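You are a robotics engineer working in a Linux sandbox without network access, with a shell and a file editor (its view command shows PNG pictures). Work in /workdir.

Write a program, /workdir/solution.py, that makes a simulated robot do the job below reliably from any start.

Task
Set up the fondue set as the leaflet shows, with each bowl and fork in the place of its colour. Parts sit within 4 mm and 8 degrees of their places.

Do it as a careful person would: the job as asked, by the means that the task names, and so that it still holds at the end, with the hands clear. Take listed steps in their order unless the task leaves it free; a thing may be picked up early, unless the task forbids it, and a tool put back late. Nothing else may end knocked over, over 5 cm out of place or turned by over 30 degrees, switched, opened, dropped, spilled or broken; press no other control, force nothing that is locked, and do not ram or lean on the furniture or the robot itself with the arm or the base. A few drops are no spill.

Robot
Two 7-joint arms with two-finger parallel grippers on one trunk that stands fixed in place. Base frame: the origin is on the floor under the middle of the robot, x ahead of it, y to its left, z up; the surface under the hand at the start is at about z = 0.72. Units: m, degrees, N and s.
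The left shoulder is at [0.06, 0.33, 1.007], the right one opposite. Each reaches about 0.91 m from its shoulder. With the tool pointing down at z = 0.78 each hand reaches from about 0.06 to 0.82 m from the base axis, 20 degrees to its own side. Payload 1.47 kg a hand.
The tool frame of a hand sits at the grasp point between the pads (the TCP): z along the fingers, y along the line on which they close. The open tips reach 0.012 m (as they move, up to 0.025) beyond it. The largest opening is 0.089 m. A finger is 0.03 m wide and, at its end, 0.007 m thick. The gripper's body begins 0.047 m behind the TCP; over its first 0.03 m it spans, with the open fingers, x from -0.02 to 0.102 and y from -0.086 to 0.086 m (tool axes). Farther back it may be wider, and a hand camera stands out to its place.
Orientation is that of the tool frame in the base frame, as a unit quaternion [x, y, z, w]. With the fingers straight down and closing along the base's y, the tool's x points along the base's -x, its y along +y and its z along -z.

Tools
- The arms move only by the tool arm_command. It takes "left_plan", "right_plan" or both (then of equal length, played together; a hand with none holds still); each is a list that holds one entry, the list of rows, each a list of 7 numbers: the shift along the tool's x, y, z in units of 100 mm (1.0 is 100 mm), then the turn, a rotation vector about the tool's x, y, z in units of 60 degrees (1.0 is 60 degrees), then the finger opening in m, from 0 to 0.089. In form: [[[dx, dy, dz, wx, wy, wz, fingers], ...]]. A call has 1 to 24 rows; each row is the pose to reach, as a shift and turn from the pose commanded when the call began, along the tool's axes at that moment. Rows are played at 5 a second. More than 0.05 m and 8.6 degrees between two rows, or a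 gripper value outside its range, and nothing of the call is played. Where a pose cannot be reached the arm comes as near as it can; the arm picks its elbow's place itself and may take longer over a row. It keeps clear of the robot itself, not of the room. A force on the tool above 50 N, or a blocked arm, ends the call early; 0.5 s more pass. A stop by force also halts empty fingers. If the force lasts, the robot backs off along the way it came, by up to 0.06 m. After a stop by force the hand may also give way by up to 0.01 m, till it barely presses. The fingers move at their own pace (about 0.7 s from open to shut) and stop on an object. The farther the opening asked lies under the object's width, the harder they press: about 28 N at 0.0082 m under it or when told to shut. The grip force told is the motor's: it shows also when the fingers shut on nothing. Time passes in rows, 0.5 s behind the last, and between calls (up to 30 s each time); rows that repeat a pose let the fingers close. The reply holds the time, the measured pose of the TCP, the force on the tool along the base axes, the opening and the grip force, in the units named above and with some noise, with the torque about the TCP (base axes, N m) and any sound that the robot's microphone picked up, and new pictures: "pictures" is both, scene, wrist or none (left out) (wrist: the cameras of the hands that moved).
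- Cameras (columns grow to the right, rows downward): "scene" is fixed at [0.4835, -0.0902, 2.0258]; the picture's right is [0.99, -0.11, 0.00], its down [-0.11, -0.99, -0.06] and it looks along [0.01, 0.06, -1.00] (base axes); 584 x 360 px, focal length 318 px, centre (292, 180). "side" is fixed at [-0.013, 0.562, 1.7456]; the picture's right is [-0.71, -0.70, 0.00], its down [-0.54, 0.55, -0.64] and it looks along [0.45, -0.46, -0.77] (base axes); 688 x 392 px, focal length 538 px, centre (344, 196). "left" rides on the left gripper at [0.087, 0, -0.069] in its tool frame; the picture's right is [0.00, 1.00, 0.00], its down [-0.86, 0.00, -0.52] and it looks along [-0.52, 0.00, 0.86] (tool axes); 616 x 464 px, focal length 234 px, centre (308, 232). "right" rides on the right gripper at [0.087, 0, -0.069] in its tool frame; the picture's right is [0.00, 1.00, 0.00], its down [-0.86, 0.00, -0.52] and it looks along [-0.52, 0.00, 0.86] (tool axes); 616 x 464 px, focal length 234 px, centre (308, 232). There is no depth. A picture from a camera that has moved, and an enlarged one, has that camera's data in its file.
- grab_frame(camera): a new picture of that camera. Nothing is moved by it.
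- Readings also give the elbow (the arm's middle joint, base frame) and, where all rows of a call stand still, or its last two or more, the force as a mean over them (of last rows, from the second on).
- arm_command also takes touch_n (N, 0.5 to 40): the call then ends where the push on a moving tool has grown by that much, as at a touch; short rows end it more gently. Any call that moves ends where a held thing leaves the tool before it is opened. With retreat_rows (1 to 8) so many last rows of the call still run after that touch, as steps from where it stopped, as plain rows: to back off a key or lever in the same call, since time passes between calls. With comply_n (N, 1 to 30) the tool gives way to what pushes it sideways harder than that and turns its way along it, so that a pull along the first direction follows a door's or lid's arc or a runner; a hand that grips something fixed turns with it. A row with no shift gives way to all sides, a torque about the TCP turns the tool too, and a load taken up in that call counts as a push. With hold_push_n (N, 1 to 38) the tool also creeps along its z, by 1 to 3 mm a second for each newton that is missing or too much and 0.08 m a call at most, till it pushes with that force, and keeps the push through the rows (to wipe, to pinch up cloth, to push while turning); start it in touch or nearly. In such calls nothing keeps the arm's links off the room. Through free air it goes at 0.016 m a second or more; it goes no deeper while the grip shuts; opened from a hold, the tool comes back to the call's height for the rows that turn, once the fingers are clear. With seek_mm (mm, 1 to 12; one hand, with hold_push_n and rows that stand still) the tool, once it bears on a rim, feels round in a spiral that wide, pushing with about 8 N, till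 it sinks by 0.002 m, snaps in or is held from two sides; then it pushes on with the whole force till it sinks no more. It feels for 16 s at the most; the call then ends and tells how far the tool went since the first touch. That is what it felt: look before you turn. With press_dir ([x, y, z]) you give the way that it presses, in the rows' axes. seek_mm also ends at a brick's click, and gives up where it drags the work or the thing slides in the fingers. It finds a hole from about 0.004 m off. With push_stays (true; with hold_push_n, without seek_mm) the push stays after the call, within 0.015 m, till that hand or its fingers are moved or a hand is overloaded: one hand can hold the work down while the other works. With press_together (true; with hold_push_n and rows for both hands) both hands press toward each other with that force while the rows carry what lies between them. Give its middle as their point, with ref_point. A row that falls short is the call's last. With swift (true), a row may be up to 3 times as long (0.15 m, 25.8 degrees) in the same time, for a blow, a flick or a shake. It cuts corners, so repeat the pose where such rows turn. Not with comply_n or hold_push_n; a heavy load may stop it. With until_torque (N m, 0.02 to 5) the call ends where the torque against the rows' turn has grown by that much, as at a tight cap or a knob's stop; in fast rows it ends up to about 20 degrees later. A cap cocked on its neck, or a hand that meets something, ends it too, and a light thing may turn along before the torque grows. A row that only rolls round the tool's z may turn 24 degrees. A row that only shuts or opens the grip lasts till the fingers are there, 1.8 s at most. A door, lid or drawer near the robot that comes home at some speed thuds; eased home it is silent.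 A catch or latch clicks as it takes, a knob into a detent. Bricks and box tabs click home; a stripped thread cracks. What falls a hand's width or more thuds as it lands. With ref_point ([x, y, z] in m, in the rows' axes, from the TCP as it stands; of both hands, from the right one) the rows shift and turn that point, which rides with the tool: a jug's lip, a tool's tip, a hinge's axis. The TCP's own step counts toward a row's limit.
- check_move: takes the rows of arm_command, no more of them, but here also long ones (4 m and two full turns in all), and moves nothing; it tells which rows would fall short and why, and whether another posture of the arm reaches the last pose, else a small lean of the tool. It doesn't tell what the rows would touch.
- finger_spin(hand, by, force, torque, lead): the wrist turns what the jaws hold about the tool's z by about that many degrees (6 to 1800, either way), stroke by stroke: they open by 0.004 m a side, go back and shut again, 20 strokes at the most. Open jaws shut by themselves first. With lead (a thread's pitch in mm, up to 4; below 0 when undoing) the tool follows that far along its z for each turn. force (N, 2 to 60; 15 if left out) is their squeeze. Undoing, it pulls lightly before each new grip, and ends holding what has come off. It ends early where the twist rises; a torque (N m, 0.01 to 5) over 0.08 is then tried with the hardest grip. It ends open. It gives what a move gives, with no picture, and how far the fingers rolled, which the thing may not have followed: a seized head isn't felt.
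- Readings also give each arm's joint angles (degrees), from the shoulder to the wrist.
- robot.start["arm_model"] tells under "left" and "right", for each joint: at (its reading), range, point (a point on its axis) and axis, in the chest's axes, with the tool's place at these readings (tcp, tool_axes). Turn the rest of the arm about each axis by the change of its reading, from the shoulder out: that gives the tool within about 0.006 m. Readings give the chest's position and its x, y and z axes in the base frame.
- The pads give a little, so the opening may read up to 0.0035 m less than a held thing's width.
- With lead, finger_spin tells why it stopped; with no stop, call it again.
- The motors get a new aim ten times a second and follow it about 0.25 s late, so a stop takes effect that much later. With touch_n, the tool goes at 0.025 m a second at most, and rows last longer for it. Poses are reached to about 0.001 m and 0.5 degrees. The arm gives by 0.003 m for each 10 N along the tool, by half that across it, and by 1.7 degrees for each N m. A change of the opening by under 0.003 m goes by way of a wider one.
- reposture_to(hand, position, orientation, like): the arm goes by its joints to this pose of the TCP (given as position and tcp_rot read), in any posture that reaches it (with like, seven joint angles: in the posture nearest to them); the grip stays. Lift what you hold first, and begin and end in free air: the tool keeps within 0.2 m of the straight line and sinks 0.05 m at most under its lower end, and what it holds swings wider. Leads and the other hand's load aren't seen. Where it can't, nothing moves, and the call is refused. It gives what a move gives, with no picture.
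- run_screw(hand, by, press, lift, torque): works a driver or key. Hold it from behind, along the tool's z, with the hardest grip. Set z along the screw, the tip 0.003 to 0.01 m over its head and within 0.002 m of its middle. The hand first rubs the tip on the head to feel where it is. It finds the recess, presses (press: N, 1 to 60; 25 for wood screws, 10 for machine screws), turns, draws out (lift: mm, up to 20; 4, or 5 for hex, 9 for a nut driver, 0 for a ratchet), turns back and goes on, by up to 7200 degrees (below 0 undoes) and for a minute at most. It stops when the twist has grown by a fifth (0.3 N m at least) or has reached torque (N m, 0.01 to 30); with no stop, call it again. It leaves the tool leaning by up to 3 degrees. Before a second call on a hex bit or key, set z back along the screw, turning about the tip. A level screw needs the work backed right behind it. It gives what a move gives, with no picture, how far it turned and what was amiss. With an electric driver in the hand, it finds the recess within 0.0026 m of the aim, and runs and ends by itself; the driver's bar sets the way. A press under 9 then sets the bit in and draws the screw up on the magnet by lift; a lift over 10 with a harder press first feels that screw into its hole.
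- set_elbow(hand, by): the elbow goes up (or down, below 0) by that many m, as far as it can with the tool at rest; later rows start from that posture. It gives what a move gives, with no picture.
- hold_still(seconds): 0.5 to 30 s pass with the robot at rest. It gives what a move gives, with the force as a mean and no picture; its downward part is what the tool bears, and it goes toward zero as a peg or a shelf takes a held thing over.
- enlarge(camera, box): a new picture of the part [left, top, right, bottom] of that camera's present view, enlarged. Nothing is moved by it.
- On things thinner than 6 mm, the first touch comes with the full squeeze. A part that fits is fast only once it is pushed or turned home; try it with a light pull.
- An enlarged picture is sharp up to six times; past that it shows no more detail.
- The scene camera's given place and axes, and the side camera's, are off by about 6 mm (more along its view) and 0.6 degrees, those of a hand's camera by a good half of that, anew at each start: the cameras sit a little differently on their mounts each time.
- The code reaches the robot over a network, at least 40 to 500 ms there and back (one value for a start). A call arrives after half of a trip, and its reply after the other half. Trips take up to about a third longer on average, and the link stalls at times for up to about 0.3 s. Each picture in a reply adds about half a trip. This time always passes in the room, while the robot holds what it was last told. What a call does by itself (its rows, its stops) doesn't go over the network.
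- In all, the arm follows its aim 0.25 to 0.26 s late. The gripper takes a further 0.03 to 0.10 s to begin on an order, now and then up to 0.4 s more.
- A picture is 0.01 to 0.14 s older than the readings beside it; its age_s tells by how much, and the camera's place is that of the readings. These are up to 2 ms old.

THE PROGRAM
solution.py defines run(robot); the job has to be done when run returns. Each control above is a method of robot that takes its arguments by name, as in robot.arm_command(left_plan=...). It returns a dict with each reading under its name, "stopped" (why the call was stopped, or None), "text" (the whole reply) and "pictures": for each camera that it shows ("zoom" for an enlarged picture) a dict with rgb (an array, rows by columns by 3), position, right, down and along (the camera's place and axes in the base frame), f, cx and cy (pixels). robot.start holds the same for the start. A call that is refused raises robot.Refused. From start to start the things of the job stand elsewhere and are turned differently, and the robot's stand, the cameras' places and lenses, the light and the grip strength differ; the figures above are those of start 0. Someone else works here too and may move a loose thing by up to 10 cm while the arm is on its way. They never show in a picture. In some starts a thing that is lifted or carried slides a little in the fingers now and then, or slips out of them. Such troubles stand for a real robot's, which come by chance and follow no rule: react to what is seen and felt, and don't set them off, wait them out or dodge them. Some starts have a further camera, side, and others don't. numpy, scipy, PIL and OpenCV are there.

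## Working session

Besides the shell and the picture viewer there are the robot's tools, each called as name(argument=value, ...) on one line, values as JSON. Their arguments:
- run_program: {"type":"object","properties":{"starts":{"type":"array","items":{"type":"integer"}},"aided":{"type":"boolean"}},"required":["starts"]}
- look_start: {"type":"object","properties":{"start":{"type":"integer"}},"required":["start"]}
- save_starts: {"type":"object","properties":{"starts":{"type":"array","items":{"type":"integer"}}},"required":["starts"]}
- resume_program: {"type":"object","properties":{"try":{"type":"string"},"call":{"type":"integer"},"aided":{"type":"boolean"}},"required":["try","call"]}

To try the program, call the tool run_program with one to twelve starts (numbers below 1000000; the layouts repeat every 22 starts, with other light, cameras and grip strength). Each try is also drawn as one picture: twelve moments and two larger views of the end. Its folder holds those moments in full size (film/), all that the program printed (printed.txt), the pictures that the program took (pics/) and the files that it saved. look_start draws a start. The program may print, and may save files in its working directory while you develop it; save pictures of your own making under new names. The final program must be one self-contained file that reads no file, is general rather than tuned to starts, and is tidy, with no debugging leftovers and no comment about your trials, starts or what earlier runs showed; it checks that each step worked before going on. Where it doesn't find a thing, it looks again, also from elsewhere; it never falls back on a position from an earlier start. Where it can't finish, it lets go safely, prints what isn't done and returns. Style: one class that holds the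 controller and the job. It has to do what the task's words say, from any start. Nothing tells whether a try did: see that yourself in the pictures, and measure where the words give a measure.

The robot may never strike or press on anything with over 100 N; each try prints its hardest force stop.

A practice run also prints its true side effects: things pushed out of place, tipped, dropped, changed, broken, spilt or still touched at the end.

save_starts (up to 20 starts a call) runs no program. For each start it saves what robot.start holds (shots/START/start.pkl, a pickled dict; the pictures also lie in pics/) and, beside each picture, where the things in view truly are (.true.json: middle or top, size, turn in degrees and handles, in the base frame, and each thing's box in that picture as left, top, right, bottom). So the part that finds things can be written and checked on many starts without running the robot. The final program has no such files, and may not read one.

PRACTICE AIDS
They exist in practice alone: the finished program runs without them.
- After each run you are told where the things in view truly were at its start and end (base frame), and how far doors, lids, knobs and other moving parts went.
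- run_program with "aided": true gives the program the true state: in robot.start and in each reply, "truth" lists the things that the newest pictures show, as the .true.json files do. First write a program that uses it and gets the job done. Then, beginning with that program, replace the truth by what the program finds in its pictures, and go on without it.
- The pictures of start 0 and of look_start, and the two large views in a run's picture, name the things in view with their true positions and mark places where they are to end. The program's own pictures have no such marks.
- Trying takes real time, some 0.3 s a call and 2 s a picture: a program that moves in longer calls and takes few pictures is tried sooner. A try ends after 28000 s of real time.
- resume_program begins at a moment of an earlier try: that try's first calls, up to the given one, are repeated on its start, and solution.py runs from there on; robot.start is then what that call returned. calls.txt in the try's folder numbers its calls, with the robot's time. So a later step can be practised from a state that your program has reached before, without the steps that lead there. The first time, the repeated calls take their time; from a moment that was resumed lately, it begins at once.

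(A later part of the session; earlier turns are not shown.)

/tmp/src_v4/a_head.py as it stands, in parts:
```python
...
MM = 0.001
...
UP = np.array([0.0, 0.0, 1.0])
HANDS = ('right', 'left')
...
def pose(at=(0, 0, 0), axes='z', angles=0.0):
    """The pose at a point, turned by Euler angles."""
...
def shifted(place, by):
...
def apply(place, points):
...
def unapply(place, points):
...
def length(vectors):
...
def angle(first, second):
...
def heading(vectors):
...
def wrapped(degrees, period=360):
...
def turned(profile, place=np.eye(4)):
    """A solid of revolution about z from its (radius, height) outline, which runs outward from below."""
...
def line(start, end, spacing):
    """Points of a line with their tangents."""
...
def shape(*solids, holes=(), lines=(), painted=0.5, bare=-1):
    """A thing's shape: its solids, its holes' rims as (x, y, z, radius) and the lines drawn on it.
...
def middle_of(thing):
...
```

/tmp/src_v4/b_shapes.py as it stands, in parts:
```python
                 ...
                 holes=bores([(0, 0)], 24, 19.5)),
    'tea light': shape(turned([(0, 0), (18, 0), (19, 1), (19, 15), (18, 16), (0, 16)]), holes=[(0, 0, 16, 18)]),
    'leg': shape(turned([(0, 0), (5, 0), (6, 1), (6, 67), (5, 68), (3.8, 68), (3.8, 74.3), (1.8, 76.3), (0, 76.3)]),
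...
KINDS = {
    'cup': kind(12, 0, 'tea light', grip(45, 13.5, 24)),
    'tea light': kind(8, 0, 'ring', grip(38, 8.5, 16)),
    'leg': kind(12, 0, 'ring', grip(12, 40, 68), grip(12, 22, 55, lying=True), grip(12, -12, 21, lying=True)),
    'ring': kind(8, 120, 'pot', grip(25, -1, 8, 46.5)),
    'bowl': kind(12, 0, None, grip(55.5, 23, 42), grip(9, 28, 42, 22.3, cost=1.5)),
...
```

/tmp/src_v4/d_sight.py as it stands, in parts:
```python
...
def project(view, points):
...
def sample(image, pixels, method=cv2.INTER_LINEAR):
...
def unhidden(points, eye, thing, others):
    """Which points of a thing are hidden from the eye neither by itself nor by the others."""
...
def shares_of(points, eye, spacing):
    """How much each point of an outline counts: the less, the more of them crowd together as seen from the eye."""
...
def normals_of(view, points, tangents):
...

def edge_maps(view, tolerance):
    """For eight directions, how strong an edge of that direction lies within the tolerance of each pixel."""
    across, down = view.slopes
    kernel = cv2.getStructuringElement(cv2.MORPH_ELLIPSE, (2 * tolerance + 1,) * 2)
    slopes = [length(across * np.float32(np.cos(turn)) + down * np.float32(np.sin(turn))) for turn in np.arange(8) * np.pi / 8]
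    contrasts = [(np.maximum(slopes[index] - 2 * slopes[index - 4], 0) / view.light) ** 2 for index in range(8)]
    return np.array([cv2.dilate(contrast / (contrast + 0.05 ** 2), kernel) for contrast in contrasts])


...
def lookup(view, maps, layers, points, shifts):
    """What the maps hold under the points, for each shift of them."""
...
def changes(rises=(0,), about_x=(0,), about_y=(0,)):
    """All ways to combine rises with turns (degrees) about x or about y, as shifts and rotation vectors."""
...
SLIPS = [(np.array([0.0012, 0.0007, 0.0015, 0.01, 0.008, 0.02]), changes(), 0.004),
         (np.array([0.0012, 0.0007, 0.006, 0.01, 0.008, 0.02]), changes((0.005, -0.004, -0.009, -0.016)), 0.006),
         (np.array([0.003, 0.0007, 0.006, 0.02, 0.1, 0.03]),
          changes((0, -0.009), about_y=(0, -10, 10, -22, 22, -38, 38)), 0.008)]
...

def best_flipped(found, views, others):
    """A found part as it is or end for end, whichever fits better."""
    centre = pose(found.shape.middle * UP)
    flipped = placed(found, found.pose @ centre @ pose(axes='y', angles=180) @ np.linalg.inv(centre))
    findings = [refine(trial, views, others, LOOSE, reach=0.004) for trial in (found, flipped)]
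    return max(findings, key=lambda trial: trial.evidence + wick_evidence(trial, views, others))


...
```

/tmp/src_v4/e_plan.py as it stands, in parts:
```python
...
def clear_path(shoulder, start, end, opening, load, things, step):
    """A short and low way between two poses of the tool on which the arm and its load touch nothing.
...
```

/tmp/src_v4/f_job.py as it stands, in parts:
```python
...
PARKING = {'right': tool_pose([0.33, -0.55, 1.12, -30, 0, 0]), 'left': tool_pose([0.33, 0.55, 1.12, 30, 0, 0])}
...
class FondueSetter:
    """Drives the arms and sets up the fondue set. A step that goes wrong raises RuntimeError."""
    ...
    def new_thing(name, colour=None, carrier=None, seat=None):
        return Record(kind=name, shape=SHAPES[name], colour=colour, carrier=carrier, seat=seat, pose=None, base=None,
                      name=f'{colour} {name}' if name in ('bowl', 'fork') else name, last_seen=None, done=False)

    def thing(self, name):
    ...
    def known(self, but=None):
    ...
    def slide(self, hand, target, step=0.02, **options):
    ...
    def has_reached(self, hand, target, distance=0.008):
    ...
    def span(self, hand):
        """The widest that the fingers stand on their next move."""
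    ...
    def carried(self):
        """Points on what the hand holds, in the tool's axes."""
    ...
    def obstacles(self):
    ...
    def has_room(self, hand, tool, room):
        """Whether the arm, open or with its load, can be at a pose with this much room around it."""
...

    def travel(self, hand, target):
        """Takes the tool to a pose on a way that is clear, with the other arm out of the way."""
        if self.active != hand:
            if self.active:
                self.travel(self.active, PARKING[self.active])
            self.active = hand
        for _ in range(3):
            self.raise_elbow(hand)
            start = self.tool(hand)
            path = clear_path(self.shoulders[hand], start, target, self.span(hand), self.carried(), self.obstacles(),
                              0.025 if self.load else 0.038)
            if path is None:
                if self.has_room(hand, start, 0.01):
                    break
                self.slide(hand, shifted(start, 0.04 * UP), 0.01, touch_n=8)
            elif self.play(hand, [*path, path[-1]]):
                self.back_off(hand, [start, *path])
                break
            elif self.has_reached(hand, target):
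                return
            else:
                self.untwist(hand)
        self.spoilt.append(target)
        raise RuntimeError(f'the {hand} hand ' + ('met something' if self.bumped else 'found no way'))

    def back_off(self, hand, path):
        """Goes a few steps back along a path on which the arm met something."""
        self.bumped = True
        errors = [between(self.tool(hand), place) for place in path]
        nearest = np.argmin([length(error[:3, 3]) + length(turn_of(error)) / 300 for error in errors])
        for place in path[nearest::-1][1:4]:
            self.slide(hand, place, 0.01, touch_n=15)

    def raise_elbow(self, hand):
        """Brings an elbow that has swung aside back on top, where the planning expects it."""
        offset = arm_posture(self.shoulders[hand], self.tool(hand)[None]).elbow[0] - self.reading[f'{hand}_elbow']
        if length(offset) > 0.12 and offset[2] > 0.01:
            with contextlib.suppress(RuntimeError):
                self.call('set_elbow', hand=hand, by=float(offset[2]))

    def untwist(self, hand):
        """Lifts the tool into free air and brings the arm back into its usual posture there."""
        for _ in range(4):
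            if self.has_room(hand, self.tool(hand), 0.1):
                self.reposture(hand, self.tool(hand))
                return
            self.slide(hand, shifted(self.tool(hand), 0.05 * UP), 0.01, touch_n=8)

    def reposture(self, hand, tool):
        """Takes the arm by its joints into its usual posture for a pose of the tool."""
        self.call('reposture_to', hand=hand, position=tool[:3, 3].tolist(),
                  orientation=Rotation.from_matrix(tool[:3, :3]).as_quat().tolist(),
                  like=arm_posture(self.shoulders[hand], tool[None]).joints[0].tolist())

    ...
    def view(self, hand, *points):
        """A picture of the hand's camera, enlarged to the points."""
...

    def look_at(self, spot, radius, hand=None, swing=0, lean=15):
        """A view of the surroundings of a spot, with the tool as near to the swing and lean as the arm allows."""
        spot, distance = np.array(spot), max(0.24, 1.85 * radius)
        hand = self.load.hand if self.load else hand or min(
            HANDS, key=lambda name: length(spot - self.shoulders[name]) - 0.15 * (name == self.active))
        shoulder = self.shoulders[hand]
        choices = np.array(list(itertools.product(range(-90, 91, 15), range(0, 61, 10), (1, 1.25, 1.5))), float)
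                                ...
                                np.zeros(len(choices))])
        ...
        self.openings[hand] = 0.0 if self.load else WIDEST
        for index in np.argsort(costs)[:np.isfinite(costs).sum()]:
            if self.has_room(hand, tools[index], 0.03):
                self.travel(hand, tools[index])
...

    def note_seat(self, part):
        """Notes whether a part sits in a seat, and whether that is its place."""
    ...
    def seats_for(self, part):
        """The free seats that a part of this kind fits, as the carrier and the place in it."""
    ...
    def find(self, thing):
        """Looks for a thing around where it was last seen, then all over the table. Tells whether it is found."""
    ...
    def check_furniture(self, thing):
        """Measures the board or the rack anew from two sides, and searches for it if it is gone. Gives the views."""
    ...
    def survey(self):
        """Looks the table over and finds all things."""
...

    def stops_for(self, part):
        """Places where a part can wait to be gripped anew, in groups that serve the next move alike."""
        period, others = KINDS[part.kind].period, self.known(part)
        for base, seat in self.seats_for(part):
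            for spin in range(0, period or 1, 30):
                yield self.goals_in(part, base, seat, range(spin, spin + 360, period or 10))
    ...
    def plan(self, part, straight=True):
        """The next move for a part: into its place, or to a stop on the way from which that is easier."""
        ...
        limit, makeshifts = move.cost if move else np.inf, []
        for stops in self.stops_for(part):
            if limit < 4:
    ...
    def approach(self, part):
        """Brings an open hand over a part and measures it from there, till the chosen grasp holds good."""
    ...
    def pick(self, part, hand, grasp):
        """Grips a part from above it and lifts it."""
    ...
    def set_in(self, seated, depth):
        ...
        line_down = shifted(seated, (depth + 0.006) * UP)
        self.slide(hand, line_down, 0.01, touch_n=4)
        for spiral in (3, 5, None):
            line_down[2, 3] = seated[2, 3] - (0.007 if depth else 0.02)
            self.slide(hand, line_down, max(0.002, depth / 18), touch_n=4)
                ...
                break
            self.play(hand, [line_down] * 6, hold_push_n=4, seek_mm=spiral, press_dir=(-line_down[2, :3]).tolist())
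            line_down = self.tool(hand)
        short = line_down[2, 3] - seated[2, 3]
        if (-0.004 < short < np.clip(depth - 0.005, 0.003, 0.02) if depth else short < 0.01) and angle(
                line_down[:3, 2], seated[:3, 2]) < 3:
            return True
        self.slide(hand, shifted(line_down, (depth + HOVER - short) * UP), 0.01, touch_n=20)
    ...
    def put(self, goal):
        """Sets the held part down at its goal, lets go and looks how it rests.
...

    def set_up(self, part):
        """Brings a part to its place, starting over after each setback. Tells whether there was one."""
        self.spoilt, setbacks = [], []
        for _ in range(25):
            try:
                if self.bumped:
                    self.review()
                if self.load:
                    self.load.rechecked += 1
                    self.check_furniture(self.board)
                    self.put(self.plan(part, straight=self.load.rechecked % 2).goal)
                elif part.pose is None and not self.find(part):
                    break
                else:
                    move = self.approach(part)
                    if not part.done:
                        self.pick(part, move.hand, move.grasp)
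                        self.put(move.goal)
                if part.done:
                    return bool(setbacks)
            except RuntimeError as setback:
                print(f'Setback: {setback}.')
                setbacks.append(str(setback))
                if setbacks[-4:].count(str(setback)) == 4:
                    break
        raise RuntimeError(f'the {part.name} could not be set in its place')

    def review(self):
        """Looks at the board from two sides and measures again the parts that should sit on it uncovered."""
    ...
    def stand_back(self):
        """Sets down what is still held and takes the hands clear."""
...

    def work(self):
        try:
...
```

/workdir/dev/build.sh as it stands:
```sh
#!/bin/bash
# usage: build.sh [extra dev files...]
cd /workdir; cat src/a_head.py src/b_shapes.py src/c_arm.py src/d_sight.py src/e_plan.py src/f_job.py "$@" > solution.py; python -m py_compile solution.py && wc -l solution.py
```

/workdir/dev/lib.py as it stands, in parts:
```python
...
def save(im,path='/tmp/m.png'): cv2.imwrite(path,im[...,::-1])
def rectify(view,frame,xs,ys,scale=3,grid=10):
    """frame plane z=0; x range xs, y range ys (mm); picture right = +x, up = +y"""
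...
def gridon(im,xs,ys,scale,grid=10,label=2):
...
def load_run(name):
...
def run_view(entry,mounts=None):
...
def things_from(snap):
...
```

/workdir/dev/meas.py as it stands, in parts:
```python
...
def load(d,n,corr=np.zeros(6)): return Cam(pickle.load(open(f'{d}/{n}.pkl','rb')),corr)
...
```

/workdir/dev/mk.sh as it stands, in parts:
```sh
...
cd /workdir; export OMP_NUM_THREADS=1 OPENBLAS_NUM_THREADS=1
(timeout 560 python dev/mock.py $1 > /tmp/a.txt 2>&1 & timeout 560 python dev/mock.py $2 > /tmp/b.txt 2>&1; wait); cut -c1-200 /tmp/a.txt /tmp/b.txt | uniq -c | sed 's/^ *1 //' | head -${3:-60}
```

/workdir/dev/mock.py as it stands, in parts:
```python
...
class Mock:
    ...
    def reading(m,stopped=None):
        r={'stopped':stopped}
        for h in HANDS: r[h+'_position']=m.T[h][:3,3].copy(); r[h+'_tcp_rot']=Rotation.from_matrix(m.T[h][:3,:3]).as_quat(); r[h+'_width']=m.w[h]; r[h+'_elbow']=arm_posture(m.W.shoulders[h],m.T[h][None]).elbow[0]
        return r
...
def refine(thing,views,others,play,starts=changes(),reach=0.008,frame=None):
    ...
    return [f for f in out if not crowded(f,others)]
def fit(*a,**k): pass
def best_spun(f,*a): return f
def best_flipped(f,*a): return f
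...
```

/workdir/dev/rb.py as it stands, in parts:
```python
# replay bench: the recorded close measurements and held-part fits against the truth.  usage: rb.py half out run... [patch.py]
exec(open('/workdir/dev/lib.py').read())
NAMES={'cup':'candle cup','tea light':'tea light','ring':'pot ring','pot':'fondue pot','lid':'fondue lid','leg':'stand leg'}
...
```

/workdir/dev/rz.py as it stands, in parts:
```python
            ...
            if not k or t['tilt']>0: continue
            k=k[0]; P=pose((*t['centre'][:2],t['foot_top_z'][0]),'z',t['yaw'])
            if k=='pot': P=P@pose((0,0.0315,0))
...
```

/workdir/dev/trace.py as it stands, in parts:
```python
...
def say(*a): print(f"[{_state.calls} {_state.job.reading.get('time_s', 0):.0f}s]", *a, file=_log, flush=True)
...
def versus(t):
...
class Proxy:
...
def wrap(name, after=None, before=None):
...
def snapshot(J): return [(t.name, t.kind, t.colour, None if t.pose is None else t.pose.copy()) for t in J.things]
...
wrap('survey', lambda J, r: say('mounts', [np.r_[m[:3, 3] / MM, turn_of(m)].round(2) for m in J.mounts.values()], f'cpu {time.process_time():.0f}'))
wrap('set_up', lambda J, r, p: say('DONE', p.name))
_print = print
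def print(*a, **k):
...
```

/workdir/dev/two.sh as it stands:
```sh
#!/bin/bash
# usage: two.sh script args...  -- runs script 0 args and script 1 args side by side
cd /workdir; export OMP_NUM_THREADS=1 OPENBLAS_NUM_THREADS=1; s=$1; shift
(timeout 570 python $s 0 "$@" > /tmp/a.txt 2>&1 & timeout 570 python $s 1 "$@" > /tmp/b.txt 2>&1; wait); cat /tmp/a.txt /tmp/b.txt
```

```bash
cd /workdir; grep -E "DONE red fork|PLAN pot" runs/018_start100/log.txt | cut -c1-80; cat > dev/mkexp.py <<'EOF'
# usage: mkexp.py run call body.py -> /tmp/exp.py : restores the job's state of that moment, then runs body(J)
import pickle,sys,numpy as np
T=pickle.load(open(f'/workdir/runs/{sys.argv[1]}/trace.pkl','rb')); c=int(sys.argv[2]); V=T['views']
v=next((v for v in V if v['call']>c),None); snap=v['before'] if v else T['end']; hand=[v for v in V if v['call']<=c][-1]['hand']
S=pickle.load(open('/workdir/shots/0/start.pkl','rb'))
z=[v for v in V if v['call']<=c]
import json,glob,os
def first_pic(h):
    i=[k for k,v in enumerate(V) if v['hand']==h][0]
    return i
lens={h:json.load(open(glob.glob(f'/workdir/runs/{sys.argv[1]}/pics/000_{h}.json')[0])) for h in ('left','right')}
print(f'''
_SNAP={[None if e[3] is None else e[3].tolist() for e in snap]}
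_MOUNTS={ {h:m.tolist() for h,m in T['mounts'].items()} }
_MODEL={S['arm_model']!r}
{open(sys.argv[3]).read()}
def run(robot):
    pics={{h:robot.grab_frame(camera=h)['pictures'][h] for h in HANDS}}
    start={{**robot.hold_still(seconds=0.5),'pictures':pics,'arm_model':_MODEL}}
    P=Proxy(robot); P.__dict__['start']=start
    J=_state.job=FondueSetter(P); J.mounts={{h:np.array(m) for h,m in _MOUNTS.items()}}; J.active={hand!r}
    for t,p in zip(J.things,_SNAP): t.pose=None if p is None else np.array(p)
    for p in J.parts:
        if p.pose is not None: J.note_seat(p)
    try: body(J)
    except Exception: say(traceback.format_exc()); _print(traceback.format_exc()[-600:])
    finally: pickle.dump(dict(views=_views,end=snapshot(J),mounts=J.mounts),open('trace.pkl','wb'))
''')
EOF
cat > /tmp/body.py <<'EOF'
def body(J):
    for hand in ('left','right'):
      for az in (45,135,-45,-135,90,-90):
        for p in [p for p in J.parts if p.kind=='fork'][1:3]:
            spot=apply(p.pose,np.array([0,0,0.012])); swing=wrapped(heading(J.board.pose[:3,0])+az-heading(spot-J.shoulders[hand]))
            if abs(swing)<65:
                try: J.look_at(spot-0.015*UP,0.012,hand,swing,50); say('TINES',p.name,az,swing)
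                except RuntimeError as e: say(e)
EOF
c=$(grep "DONE red fork" runs/018_start100/log.txt | tr -d '[' | cut -d' ' -f1); python dev/mkexp.py 018_start100 $c /tmp/body.py > /tmp/exp.py; dev/build.sh dev/trace.py /tmp/exp.py; echo $c
```

```text
[300 713s] DONE red fork
[300 713s] PLAN pot left lean 10 width 6 cost 0.46 to ('ring', (0, 0, 2), 0) cpu
1713 solution.py
300
```

resume_program(try="018_start100", call=300, aided=true)

```text
start 100: the program ran to its end; ended at 764 s after 26 calls; force stops 0; side effects: none; picture: runs/019_start100/film.png
truly, at the start (base frame, m): fondue board middle [0.492, -0.031, 0.779], turned -87.0 degrees; stand leg middle [0.415, 0.195, 0.768], turned -90.0 degrees; stand leg middle [0.47, 0.195, 0.768], turned -90.0 degrees; stand leg middle [0.525, 0.195, 0.768], turned -90.0 degrees; candle cup middle [0.5, -0.527, 0.732], turned -90.0 degrees; tea light middle [0.706, -0.277, 0.728], turned -9.0 degrees; pot ring middle [0.597, -0.278, 0.744], turned -90.0 degrees; fondue pot middle [0.425, -0.342, 0.758], turned 44.0 degrees; fondue lid middle [0.636, -0.474, 0.75], turned 25.0 degrees; red dip bowl middle [0.327, 0.128, 0.741], turned 111.0 degrees; red fondue fork middle [0.64, 0.245, 0.824], turned -90.0 degrees; yellow dip bowl middle [0.804, 0.256, 0.741], turned 162.0 degrees; yellow fondue fork middle [0.64, 0.345, 0.824], turned -90.0 degrees; green dip bowl middle [0.542, 0.403, 0.745], turned 93.0 degrees; green fondue fork middle [0.64, 0.195, 0.824], turned -90.0 degrees; blue dip bowl middle [0.555, 0.296, 0.749], turned -52.0 degrees
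truly, at the end (base frame, m): fondue board middle [0.492, -0.031, 0.779], turned -87.0 degrees; stand leg middle [0.451, -0.075, 0.77], turned -87.0 degrees; stand leg middle [0.446, 0.007, 0.77], turned -87.0 degrees; stand leg middle [0.519, -0.03, 0.77], turned -116.0 degrees; candle cup middle [0.472, -0.032, 0.744], turned -88.0 degrees; tea light middle [0.473, -0.032, 0.756], turned -9.0 degrees; pot ring middle [0.473, -0.033, 0.804], turned -86.0 degrees; fondue pot middle [0.425, -0.342, 0.758], turned 44.0 degrees; fondue lid middle [0.636, -0.474, 0.75], turned 25.0 degrees; red dip bowl middle [0.424, 0.077, 0.753], turned 115.0 degrees; red fondue fork middle [0.573, 0.046, 0.83], turned -88.0 degrees; yellow dip bowl middle [0.507, 0.081, 0.753], turned -175.0 degrees; yellow fondue fork middle [0.576, -0.003, 0.83], turned -87.0 degrees; green dip bowl middle [0.52, -0.142, 0.753], turned 56.0 degrees; green fondue fork middle [0.578, -0.051, 0.83], turned -110.0 degrees; blue dip bowl middle [0.436, -0.147, 0.753], turned -43.0 degrees
```

```bash
cd /workdir; grep -E "TINES|cannot|way" runs/019_start100/log.txt; export OMP_NUM_THREADS=1; python - <<'EOF'
exec(open('/workdir/dev/lib.py').read())
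T,E=load_run('019_start100'); ims=[]
for e in E:
    v=run_view(e); th=things_from(e[0]['before']); fs=[t for t in th if t.kind=='fork']
    f=min(fs,key=lambda f:length(project(v,apply(f.pose,np.array([0,0,.012])))-v.size/2)); c=project(v,apply(f.pose,np.array([0,0,.016]))); k=1.6
    M=np.array([[k,0,150-k*c[0]],[0,k,150-k*c[1]]]); im=cv2.warpAffine(v.rgb,M,(300,300),flags=cv2.INTER_CUBIC); im=np.uint8(255*(im/255.)**0.8)
    d=v.camera[:3,3]-f.pose[:3,3]; cv2.putText(im,f"{e[0]['call']} {f.name[:3]} f{v.f:.0f} d{length(d):.2f} e{90-angle(d,UP):.0f}",(3,14),0,0.5,(255,255,0),1); ims.append(im)
while len(ims)%4: ims.append(0*ims[0])
save(np.vstack([np.hstack(ims[i:i+4]) for i in range(0,len(ims),4)]))
EOF
```

```text
[3 722s] TINES green fork 45 -5.2251744694249
[7 730s] TINES yellow fork 45 -8.699936697763064
[10 738s] TINES green fork 90 39.7748255305751
[12 739s] TINES yellow fork 90 36.300063302236936
[16 752s] TINES green fork 135 20.135284837234508
[18 754s] TINES yellow fork 135 16.002827211586833
[21 762s] TINES green fork 90 -24.864715162765492
[23 764s] TINES yellow fork 90 -28.997172788413167
```

View /tmp/m.png

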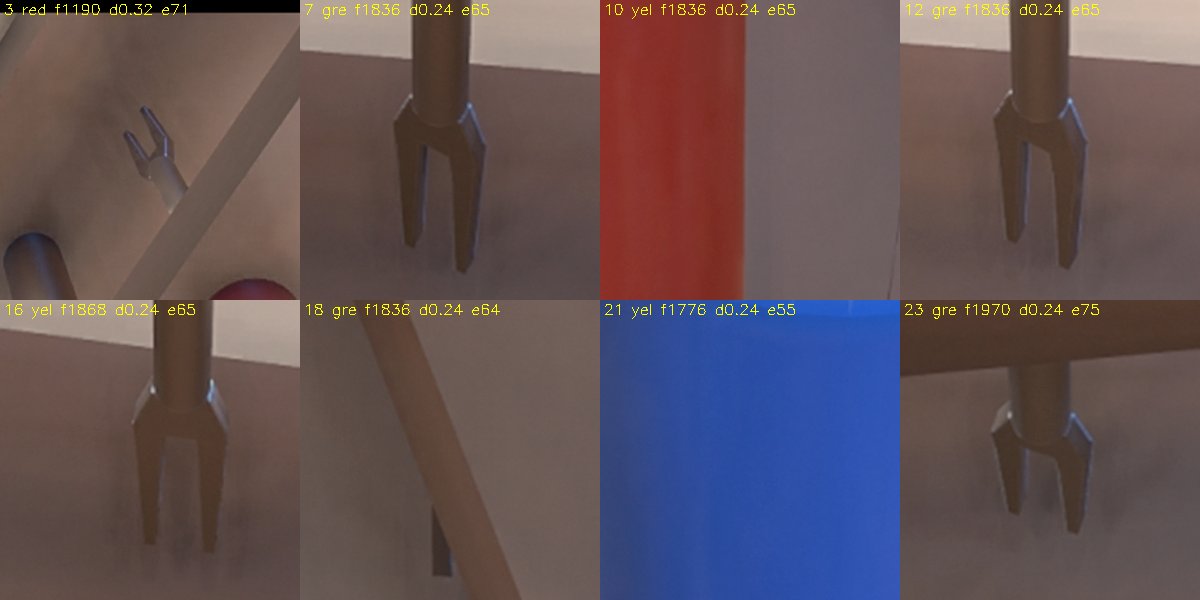

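```bash
cd /workdir; ls runs/019_start100/pics | grep png | tail -14; export OMP_NUM_THREADS=1; cat > /tmp/t.py <<'EOF'
exec(open('/workdir/dev/lib.py').read())
T=pickle.load(open('/workdir/runs/019_start100/trace.pkl','rb')); F=sorted(glob.glob('/workdir/runs/019_start100/pics/*_zoom.png'),key=lambda f:int(os.path.basename(f).split('_')[0]))
print(len(T['views']),len(F)); ims=[]
for e in zip(T['views'],F[-len(T['views']):]):
    v=run_view(e); th=things_from(e[0]['before']); fs=[t for t in th if t.kind=='fork']
    f=min(fs,key=lambda f:length(project(v,apply(f.pose,np.array([0,0,.012])))-v.size/2))
    yaw=[t for t in e[0]['truth'] if t['name'].startswith(f.colour+' fon')]
    fr=pose(f.pose[:3,3],'z',yaw[0]['yaw'] if yaw else 0); 
    if unapply(fr,v.camera[:3,3])[1]>0: fr=fr@pose(angles=180)
    fr=fr@pose((0,-0.0007,0),'x',90); xs,ys=(-7,7),(-4,32)
    im=gridon(255*(rectify(v,fr,xs,ys,16)/255.)**0.6,xs,ys,16,2,2); d=unapply(fr,v.camera[:3,3]); cv2.putText(im,f"{f.name[:3]} az{np.degrees(np.arctan2(d[0],d[2])):.0f} e{np.degrees(np.arcsin(d[1]/length(d))):.0f}",(30,40),0,0.5,(255,255,255),1); ims.append(im)
save(np.hstack(ims))
EOF
python /tmp/t.py
```

```text
339_zoom.png
340_right.png
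341_left.png
346_zoom.png
350_zoom.png
353_zoom.png
355_zoom.png
359_zoom.png
361_zoom.png
365_zoom.png
367_zoom.png
8 9
```

View /tmp/m.png

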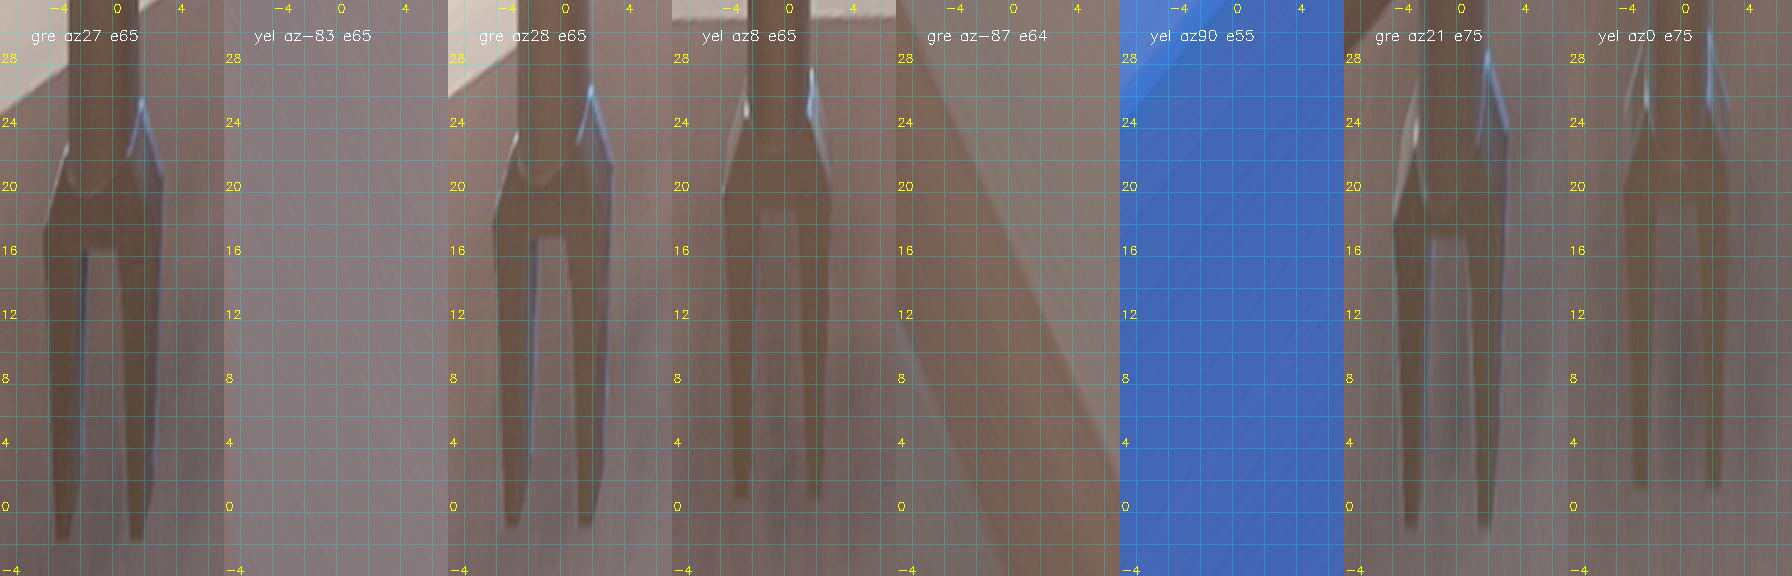

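```bash
cd /workdir; python - <<'EOF'
p='src/f_job.py'; s=open(p).read()
def rep(a,b):
    global s
    assert s.count(a)==1,(s.count(a),a); s=s.replace(a,b)
def cut(a,b): return s[s.index(a):s.index(b)]
rep(cut('    def travel(self','    def back_off('),'''    def travel(self, hand, target):
        """Takes the tool to a pose with the other arm out of the way, if need be by way of its own parking place."""
        if self.active not in (hand, None):
            self.park(self.active)
        self.active = hand
        if not self.head_for(hand, target):
            self.park(hand)
            if not self.head_for(hand, target):
                self.spoilt.append(target)
                raise RuntimeError(f'the {hand} hand found no way')

    def head_for(self, hand, target):
        """Takes the tool toward a pose on a way that is clear. Tells whether it got there."""
        for _ in range(2):
            self.raise_elbow(hand)
            start = self.tool(hand)
            path = clear_path(self.shoulders[hand], start, target, self.span(hand), self.carried(), self.obstacles(),
                              0.025 if self.load else 0.038)
            if path is None:
                if self.has_room(hand, start, 0.01):
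                    break
                self.slide(hand, shifted(start, 0.04 * UP), 0.01, touch_n=8)
            elif self.play(hand, [*path, path[-1]]):
                self.spoilt.append(target)
                self.back_off(hand, [start, *path])
                raise RuntimeError(f'the {hand} hand met something')
            elif self.has_reached(hand, target):
                return True
        return False

    def park(self, hand):
        """Takes an arm out of the way, and there back into its usual posture."""
        if not self.head_for(hand, PARKING[hand]) and not self.has_room(hand, self.tool(hand), 0.12):
            raise RuntimeError(f'the {hand} hand cannot get clear')
        if self.is_wound_up(hand) or not self.has_reached(hand, PARKING[hand]):
            self.reposture(hand, PARKING[hand])

    def is_wound_up(self, hand):
        """Whether the arm has wandered into a posture in which its rolling joints are near their ends."""
        return np.abs(self.reading[f'{hand}_joint angles'][:5:2]).max() > 125

''')
rep(cut('    def untwist(self','    def reposture('),'')
rep('''        self.slide(hand, line_down, 0.01, touch_n=4)
        for spiral''','''        self.slide(hand, line_down, 0.01, touch_n=4)
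        slack = np.clip(depth - 0.005, 0.003, 0.02) if depth else 0.01
        for spiral''')
rep('''            self.play(hand, [line_down] * 6, hold_push_n=4, seek_mm=spiral, press_dir=(-line_down[2, :3]).tolist())
''','''            if self.play(hand, [line_down] * 6, hold_push_n=4, seek_mm=spiral, press_dir=(-line_down[2, :3]).tolist()):
                slack = min(depth - 0.002, 0.02)
''')
rep('''        if (-0.004 < short < np.clip(depth - 0.005, 0.003, 0.02) if depth else short < 0.01) and angle(
                line_down[:3, 2], seated[:3, 2]) < 3:
''','''        if (short > -0.005 or not depth) and short < slack and angle(line_down[:3, 2], seated[:3, 2]) < 3:
''')
rep('''    def stops_for(self, part):
        """Places where a part can wait to be gripped anew, in groups that serve the next move alike."""
        period, others = KINDS[part.kind].period, self.known(part)
        for base, seat in self.seats_for(part):
''','''    def stops_for(self, part, seats):
        """Seats and flat spots where a part can wait to be gripped anew, in groups that serve the next move alike."""
        period, others = KINDS[part.kind].period, self.known(part)
        for base, seat in seats:
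''')
rep('''        for stops in self.stops_for(part):''','''        seats = [(base, seat) for base, seat in self.seats_for(part) if straight or seat != part.seat]
        for stops in self.stops_for(part, seats):''')
rep(cut('    def set_up(self','    def review('),'''    def set_up(self, part):
        """Tries to bring a part to its place, starting over after each setback. Gives the setbacks."""
        self.spoilt, setbacks = [], []
        for _ in range(20):
            try:
                if self.is_wound_up(self.active):
                    self.park(self.active)
                if self.bumped:
                    self.review()
                if self.load:
                    self.load.rechecked += 1
                    self.check_furniture(self.board)
                    self.put(self.plan(part, straight=self.load.rechecked % 2).goal)
                elif part.pose is None and not self.find(part):
                    return [*setbacks, f'the {part.name} is not to be seen']
                else:
                    move = self.approach(part)
                    if not part.done:
                        self.pick(part, move.hand, move.grasp)
                        self.put(move.goal)
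            except RuntimeError as setback:
                print(f'Setback: {setback}.')
                setbacks.append(str(setback))
            if part.done or len(setbacks) >= 4 and len(set(setbacks[-4:])) == 1:
                break
        return setbacks

''')
rep(cut('    def work(self','def run('),'''    def next_part(self):
        """Of the parts in the leaflet's first open step, the one that has been given up least often."""
        to_do = [part for part in self.parts if not part.done]
        return min((part for part in to_do if part.kind == to_do[0].kind), key=lambda part: part.given_up, default=None)

    def assemble(self):
        """Sets up part after part, and looks the board over after each setback and at the end."""
        for _ in range(3 * len(self.parts)):
            part = self.next_part()
            if not part or part.given_up == 2:
                break
            setbacks = self.set_up(part)
            if not part.done:
                part.given_up += 1
                self.stand_back()
            if setbacks or not self.next_part():
                self.review()

    def work(self):
        try:
            for hand in HANDS[::-1]:
                self.reposture(hand, PARKING[hand])
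            self.survey()
            self.assemble()
        except RuntimeError as trouble:
            print(f'Stopped: {trouble}.')
        try:
            self.stand_back()
        except RuntimeError as trouble:
            print(f'The hands may not be clear: {trouble}.')
        left_over = [part.name for part in self.parts if not part.done]
        print(f'Not done: {", ".join(left_over)}.' if left_over else 'The fondue set is set up.')


''')
rep("        self.travel(self.active, PARKING[self.active])\n","        if self.active:\n            self.park(self.active)\n")
rep("last_seen=None, done=False)","last_seen=None,\n                      done=False, given_up=0)")
open(p,'w').write(s)
p='dev/mock.py'; s=open(p).read()
rep("r[h+'_elbow']=","r[h+'_joint angles']=[0]*7; r[h+'_elbow']=")
open(p,'w').write(s)
EOF
cat > /tmp/t.py <<'EOF'
exec(open('/workdir/dev/lib.py').read())
T,E=load_run('018_start105'); e=[e for e in E if e[0]['call']==78][0]; v=run_view(e); th=things_from(e[0]['before']); f=e[0]['fits'][0]; part=th[f[4]]; part.pose=f[1]; others=[t for t in th if t is not part and t.pose is not None]
tool=v.body.pose; pads=pose(middle_of(part)+0.004*UP,'z',heading(tool[:3,1])-90)
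for play,starts,reach in SLIPS+[(np.array([0.0012, 0.0007, 0.0006, 0.01, 0.008, 0.02]),changes(),0.004)]:
    r=refine(part,[v],others,play,starts,reach,pads); print(((middle_of(r)-middle_of(part))/MM).round(1),round(r.sure,2),round(r.evidence,1))
EOF
OMP_NUM_THREADS=1 python /tmp/t.py
```

```text
[ 0.1 -0.3  3.3] 0.78 129.8
[ 1.  -1.1  5.8] 0.79 134.3
[ 1.3 -1.5  6.6] 0.8 139.0
[-0.2  0.   1.9] 0.7 109.8
```

```bash
cd /workdir; cat > /tmp/t.py <<'EOF'
exec(open('/workdir/dev/lib.py').read())
ims=[]
for kind,top,R in (('tea light',16,19),('cup',24,22.5)):
  row=[]
  for s in (105,90,93,94,95,98,99,100):
    T,E=load_run(f'018_start{s}'); es=[e for e in E if any(f[0]==kind for f in e[0]['fits']) and not e[0]['held'] and e[0]['call']>42]
    e=es[0]; v=run_view(e); f=[f for f in e[0]['fits'] if f[0]==kind][0]; t=[t for t in e[0]['truth'] if kind in t['name']][0]
    c=np.r_[f[2][:2,3],t['foot_top_z'][0]+top*MM]; a=np.radians(np.arange(0,360,2.0)); r=np.arange(R-5,R+2.5,0.05)*MM
    P=c+np.stack([np.outer(r,np.cos(a)),np.outer(r,np.sin(a)),np.zeros((len(r),len(a)))],-1); im=np.ascontiguousarray(sample(v.rgb,project(v,P),cv2.INTER_CUBIC))
    for k in range(int(R-4),int(R+3)):
        y=int(round((k-R+5)/0.05)); cv2.line(im,(0,y),(25,y),(255,0,0),1); cv2.line(im,(90,y),(100,y),(255,0,0),1); cv2.putText(im,str(k),(26,y+4),0,0.35,(255,0,0),1)
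    row.append(im)
  ims.append(np.hstack(row)); print(t['size'])
save(np.vstack(ims))
EOF
OMP_NUM_THREADS=1 python /tmp/t.py
```

```text
[0.038, 0.038, 0.016]
[0.045, 0.045, 0.024]
```

View /tmp/m.png

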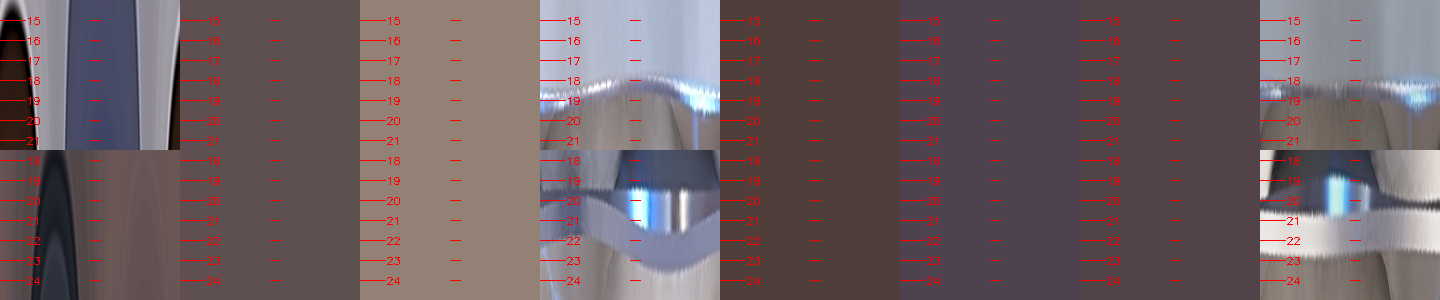

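```bash
cd /workdir; cat dev/rb.py dev/rbs.py | head -60
```

```text
# replay bench: the recorded close measurements and held-part fits against the truth.  usage: rb.py half out run... [patch.py]
exec(open('/workdir/dev/lib.py').read())
NAMES={'cup':'candle cup','tea light':'tea light','ring':'pot ring','pot':'fondue pot','lid':'fondue lid','leg':'stand leg'}
def tname(n): return NAMES.get(n) or (n.replace('bowl','dip bowl').replace('fork','fondue fork'))
half=int(sys.argv[1]); out=[]
for f in sys.argv[3:]:
    if f.endswith('.py'): exec(open(f).read())
for d in sorted(d for r in sys.argv[3:] for d in glob.glob(ROOT+f'runs/{r}') )[half::2]:
    T,E=load_run(os.path.basename(d))
    for k,e in enumerate(E):
        m=e[0]
        if len(m['fits'])!=(2 if m['held'] else 1) or m['fits'][0][4]<4 or m['fits'][0][0]=='blue fork': continue
        name,p0,p1,sure,i=m['fits'][0]; th=things_from(m['before']); part=th[i]
        if part.pose is None or not m['held'] and (E[k-1][0]['fits'] or m['width']>0.088): continue
        part.pose=p0; others=[t for t in th if t.pose is not None and t is not part and t.pose[0,3]<1.5]
        cs=[x for x in m['truth'] if x['name']==tname(name)]
        if not cs or part.kind not in os.environ.get('K',part.kind): continue
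        x=min(cs,key=lambda x:length(np.array(x['centre'])-middle_of(part)))
        if length(np.array(x['centre'])-middle_of(part))>0.02: continue
        v=run_view(e)
        if m['held']:
            tool=v.body.pose; pads=pose(apply(tool,np.array([0,0,fingertip(m['width'])-0.011])),'z',heading(tool[:3,1])-90)
            found=plainest(*[refine(part,[v],others,play,starts,reach,pads) for play,starts,reach in SLIPS])
        else:
            part.base=part.pose[2,2]>0.9999 and (part.pose[2,3]>0.729 if part.shape.slender else (np.abs(unapply(th[0].pose,part.pose[:3,3])[:2])<(0.12,0.05)).all() and abs(part.pose[2,3]-0.744)>0.003); found=settle(part,[run_view(E[k-1]),v],others)
        out.append((d.split('/')[-1],m['call'],part.kind,bool(m['held']),x['tilt'],found.sure,length((middle_of(found)-x['centre'])[:2])/MM,(middle_of(found)-x['centre'])[2]/MM,abs(angle(found.pose[:3,2],UP)-x['tilt']) if part.kind not in ('pot','ring') else wrapped(heading(found.pose[:3,0])-x['yaw'],KINDS[part.kind].period)))
pickle.dump(out,open(f'/tmp/rb_{sys.argv[2]}{half}.pkl','wb'))
import pickle,sys,numpy as np
R={n:{r[:2]:r for h in '01' for r in pickle.load(open(f'/tmp/rb_{n}{h}.pkl','rb'))} for n in sys.argv[1:]}
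first=R[sys.argv[1]]
for key in sorted({(r[2],r[3],r[4]>30) for r in first.values()}):
    s=f"{key[0]:9} {'held' if key[1] else 'rest'}{' L' if key[2] else '  '}"
    for n in R:
        a=np.array([r[5:] for r in R[n].values() if (r[2],r[3],r[4]>30)==key]); a[:,2]=abs(a[:,2])
        s+=f" | n{len(a):3} sure {a[:,0].min():.2f} {np.median(a[:,0]):.2f} xy {a[:,1].mean():.1f} {a[:,1].max():.1f} z {a[:,2].mean():.1f} {a[:,2].max():.1f} t {a[:,3].mean():.1f} {a[:,3].max():3.0f}"
    print(s)
```

```bash
cd /workdir; export K='tea light cup'; dev/two.sh dev/rb.py old '016_start*' '018_start*'; python - <<'EOF'
p='src/b_shapes.py'; s=open(p).read()
a="shape(turned([(0, 0), (18, 0), (19, 1), (19, 15), (18, 16), (0, 16)]), holes=[(0, 0, 16, 18)])"
assert a in s
s=s.replace(a,"shape(turned([(0, 0), (18.3, 0), (19, 0.7), (19, 15.3), (18.3, 16), (0, 16)]),\n                       holes=[(0, 0, 16, 18.3)])"); open(p,'w').write(s)
EOF
dev/two.sh dev/rb.py new '016_start*' '018_start*'; python dev/rbs.py old new; python - <<'EOF'
import pickle
for h in '01':
    for r in pickle.load(open(f'/tmp/rb_new{h}.pkl','rb')):
        if abs(r[7])>2 or r[8]>4 or r[6]>2: print(r[:5],[round(float(x),2) for x in r[5:]])
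EOF
```

```text
cup       rest   | n 57 sure 0.64 0.79 xy 0.8 2.8 z 0.6 4.9 t 0.8  12 | n 57 sure 0.64 0.79 xy 0.8 2.8 z 0.6 4.9 t 0.8  12
cup       held   | n 32 sure 0.61 0.72 xy 0.6 1.6 z 0.6 3.3 t 1.3   6 | n 32 sure 0.61 0.72 xy 0.6 1.6 z 0.6 3.3 t 1.3   6
tea light rest   | n 56 sure 0.70 0.83 xy 0.7 2.0 z 0.9 3.2 t 2.0   7 | n 56 sure 0.70 0.85 xy 0.7 1.7 z 0.5 2.7 t 0.5   4
tea light held   | n 34 sure 0.73 0.79 xy 0.9 2.9 z 1.7 5.9 t 1.8   6 | n 34 sure 0.72 0.80 xy 0.8 2.2 z 1.0 4.0 t 1.6   5
('016_start13', 61, 'cup', False, 0) [0.71, 0.79, -4.46, 0.13]
('016_start13', 65, 'cup', False, 0) [0.67, 1.22, -4.86, 12.32]
('016_start43', 63, 'cup', False, 0) [0.71, 2.79, -3.96, 10.56]
('016_start29', 65, 'cup', False, 0) [0.77, 1.71, -0.16, 5.93]
('016_start29', 69, 'cup', False, 0) [0.77, 2.1, -1.59, 8.01]
('016_start29', 75, 'cup', True, 8) [0.65, 0.61, -3.28, 4.26]
('016_start29', 77, 'cup', True, 6) [0.69, 0.3, 0.56, 5.88]
('018_start105', 108, 'tea light', True, 0) [0.77, 0.93, 2.58, 0.6]
('018_start105', 127, 'tea light', True, 1) [0.72, 1.13, 3.96, 0.52]
('018_start105', 135, 'tea light', True, 0) [0.72, 2.22, 3.31, 0.43]
('018_start105', 152, 'tea light', True, 1) [0.8, 0.73, 2.36, 0.05]
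('018_start94', 81, 'tea light', False, 0) [0.9, 1.05, 2.69, 0.24]
('018_start99', 88, 'tea light', True, 6) [0.81, 1.39, -0.17, 5.34]
('018_start99', 99, 'tea light', False, 0) [0.82, 1.35, 2.7, 0.04]
```

```bash
cd /workdir; python - <<'EOF'
def rep(a,b):
    global s
    assert s.count(a)==1,(s.count(a),a); s=s.replace(a,b)
p='src/b_shapes.py'; s=open(p).read()
rep("WICK = ","""TINES = np.array([(2, 0, 24), (3.4, 0, 19.5), (2.7, 0, 0), (1.9, 0, 0), (1.15, 0, 18)]) * MM
TINES = np.vstack([TINES, TINES[::-1] * [-1, 1, 1]])
WICK = """); open(p,'w').write(s)
p='src/d_sight.py'; s=open(p).read()
rep("def edge_maps(view, tolerance):","def edge_maps(view, tolerance, faint=0.05):")
rep("contrast / (contrast + 0.05 ** 2), kernel)","contrast / (contrast + faint ** 2), kernel)")
rep("def best_flipped(",'''def tines_outline(place, eye):
    """The points of a fork's tines that show as edges from the eye, with their tangents."""
    eye = unapply(place, eye)
    front = np.array([0, np.sign(eye[1]) * 0.7 * MM, 0])
    pieces = [line(start + face * front, end + face * front, 0.3 * MM) for start, end in zip(TINES[:-1], TINES[1:])
              for face in (1, -1) if face == 1 or np.cross([0, 1, 0], start - end) @ (eye - start) > 0]
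    points, tangents = map(np.vstack, zip(*pieces))
    return apply(place, points), tangents @ place[:3, :3].T


def tines_scores(fork, view, spins):
    """How well a fork's tines lie on the edges in a close view, for each of the spins about its axis."""
    eye, maps = view.camera[:3, 3], edge_maps(view, 0, 0.02)
    ticks = np.arange(-3 * MM, 3 * MM, length(fork.pose[:3, 3] - eye) / view.f)
    shifts = np.stack(np.meshgrid(ticks, ticks, [0]), -1).reshape(-1, 3) @ view.camera[:3, :3].T
    scores = []
    for spin in spins:
        points, tangents = tines_outline(fork.pose @ pose(angles=spin), eye)
        directions = np.round(heading(normals_of(view, points, tangents)) / 22.5).astype(int) % 8
        shares = shares_of(points, eye, 0.3 * MM)
        scores.append((lookup(view, maps, directions, points, shifts) @ shares).max() / (shares.sum() + 30))
    return np.array(scores)


def best_flipped('''); open(p,'w').write(s)
EOF
cat > /tmp/t.py <<'EOF'
exec(open('/workdir/dev/lib.py').read())
T=pickle.load(open('/workdir/runs/019_start100/trace.pkl','rb')); F=sorted(glob.glob('/workdir/runs/019_start100/pics/*_zoom.png'),key=lambda f:int(os.path.basename(f).split('_')[0]))
for k,e in enumerate(zip(T['views'],F[-len(T['views']):])):
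    if k in (1,4,5): continue
    v=run_view(e); th=things_from(e[0]['before']); fs=[t for t in th if t.kind=='fork']
    f=min(fs,key=lambda f:length(project(v,apply(f.pose,np.array([0,0,.012])))-v.size/2))
    yaw=[t for t in e[0]['truth'] if t['name'].startswith(f.colour+' fon')][0]['yaw']; f.pose=pose(f.pose[:3,3],'z',yaw); t0=time.time()
    sp=np.arange(-90,90,2); S=tines_scores(f,v,sp); print(f.name,sp[S.argmax()],S.max().round(2),S[35:56].round(2).tolist(),S[np.abs(sp)>20].max().round(2),f'{time.time()-t0:.1f}s')
EOF
OMP_NUM_THREADS=1 python /tmp/t.py
```

```text
green fork 0 0.65 [0.41, 0.41, 0.42, 0.42, 0.43, 0.46, 0.54, 0.6, 0.61, 0.63, 0.65, 0.65, 0.63, 0.64, 0.63, 0.61, 0.58, 0.53, 0.5, 0.48, 0.47] 0.46 2.0s
green fork 0 0.63 [0.42, 0.42, 0.42, 0.42, 0.43, 0.44, 0.51, 0.57, 0.6, 0.61, 0.63, 0.62, 0.61, 0.62, 0.6, 0.58, 0.55, 0.52, 0.48, 0.45, 0.46] 0.44 1.7s
yellow fork 2 0.63 [0.39, 0.4, 0.41, 0.43, 0.47, 0.51, 0.53, 0.56, 0.59, 0.61, 0.61, 0.63, 0.62, 0.61, 0.61, 0.62, 0.6, 0.57, 0.55, 0.55, 0.52] 0.47 2.0s
green fork 4 0.53 [0.34, 0.34, 0.33, 0.33, 0.37, 0.4, 0.43, 0.47, 0.5, 0.51, 0.52, 0.52, 0.53, 0.51, 0.48, 0.47, 0.47, 0.47, 0.45, 0.44, 0.42] 0.41 2.4s
yellow fork 0 0.5 [0.31, 0.32, 0.32, 0.36, 0.38, 0.4, 0.43, 0.46, 0.47, 0.49, 0.5, 0.5, 0.5, 0.48, 0.47, 0.44, 0.41, 0.39, 0.34, 0.33, 0.31] 0.35 2.1s
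```

```bash
cd /workdir; python - <<'EOF'
def rep(a,b):
    global s
    assert s.count(a)==1,(s.count(a),a); s=s.replace(a,b)
p='src/f_job.py'; s=open(p).read()
rep('''    def look_at(self, spot, radius, hand=None, swing=0, lean=15):
        """A view of the surroundings of a spot, with the tool as near to the swing and lean as the arm allows."""
''','''    def look_at(self, spot, radius, hand=None, swing=0, lean=15, suits=lambda eye: True):
        """A view of the surroundings of a spot from an eye that suits, as near to the swing and lean as the arm allows."""
''')
rep('''            if self.has_room(hand, tools[index], 0.03):''','''            if suits(apply(tools[index], self.cameras[hand][:3, 3])) and self.has_room(hand, tools[index], 0.03):''')
rep('''    def note_seat(self, part):''','''    def measure_spin(self, fork):
        """Corrects the spin of a hanging fork by two slanting views of its tines."""
        tines, spins = apply(fork.pose, TINES), np.arange(-90, 90, 2)
        square = wrapped(heading(fork.pose[:3, 0]) - heading(tines[0] - self.shoulders[self.active]), 90)
        views = [self.look_at(fork.pose[:3, 3], 0.012, self.active, square + side, 45,
                              lambda eye: unhidden(tines, eye, fork, self.known()).all()) for side in (-45, 45)]
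        scores = np.mean([tines_scores(fork, view, spins) for view in views], axis=0)
        if scores.max() > 0.4:
            fork.pose = fork.pose @ pose(angles=spins[np.argmax(scores)])
            self.note_seat(fork)

    def note_seat(self, part):''')
rep('''                        self.put(move.goal)
''','''                        self.put(move.goal)
                if part.done and part.kind == 'fork':
                    self.measure_spin(part)
''')
open(p,'w').write(s)
p='dev/mock.py'; s=open(p).read()
rep("def fit(*a,**k): pass","def fit(*a,**k): pass\ndef tines_scores(f,v,sp): return 0.6-np.abs(sp)/900")
open(p,'w').write(s)
p='dev/trace.py'; s=open(p).read()
rep("wrap('set_up',","wrap('measure_spin', lambda J, r, f: say('SPIN', f.name, versus(f)))\nwrap('set_up',")
open(p,'w').write(s)
EOF
cat > dev/spin.py <<'EOF'


# ======== development: spins the forks at random on their first placing, and takes the tine views without acting on them
_rng = np.random.default_rng(); _goals_in = FondueSetter.goals_in; _offsets = {}
def goals_in(J, part, base, seat, spins):
    if part.kind == 'fork' and base.kind == 'board':
        spins = [s + _offsets.setdefault(part.name, _rng.uniform(-4, 4) if _rng.random() < 0.5 else _rng.uniform(-25, 25) if _rng.random() < 0.8 else _rng.uniform(-90, 90)) for s in spins]
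    return _goals_in(J, part, base, seat, spins)
FondueSetter.goals_in = goals_in
_mis = misplacement
misplacement = lambda part, place: (*_mis(part, place)[:2], 0) if part.kind == 'fork' else _mis(part, place)
_ms = FondueSetter.measure_spin
def measure_spin(J, fork):
    fork.pose = pose(fork.pose[:3, 3], 'z', heading(J.board.pose[:3, 0])); _ms(J, fork)
FondueSetter.measure_spin = measure_spin
EOF
dev/mk.sh "19 3 5" "-d 0.05 0 8 9"
```

```text
start 19
      4 Setback: the left hand cannot look there.
The fondue set is set up.
   241 calls 703s sim 105 pics, cpu 11s, wrong: []
start 3
      4 Setback: the left hand cannot look there.
The fondue set is set up.
   249 calls 748s sim 105 pics, cpu 11s, wrong: []
start 5
      4 Setback: the left hand cannot look there.
The fondue set is set up.
   248 calls 725s sim 105 pics, cpu 15s, wrong: []
start 0
   DROP tea light 0 [ 0.419 -0.135  0.752]
Setback: the tea light slipped out of the fingers.
   DROP blue bowl 0 [0.603 0.003 0.765]
Setback: the blue bowl slipped out of the fingers.
      8 Setback: no hand can bring the blue bowl to its place.
Not done: blue bowl, blue fork, green fork, yellow fork, red fork, pot, lid.
   213 calls 684s sim 97 pics, cpu 143s, wrong: ['blue bowl', 'blue fork', 'green fork', 'yellow fork', 'red fork', 'pot', 'lid']
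start 8
      4 Setback: the left hand cannot look there.
The fondue set is set up.
   246 calls 727s sim 105 pics, cpu 16s, wrong: []
start 9
   DROP blue bowl 110 [ 0.683 -0.068  0.754]
Setback: the blue bowl slipped out of the fingers.
      4 Setback: the left hand cannot look there.
The fondue set is set up.
   279 calls 819s sim 117 pics, cpu 27s, wrong: []
```

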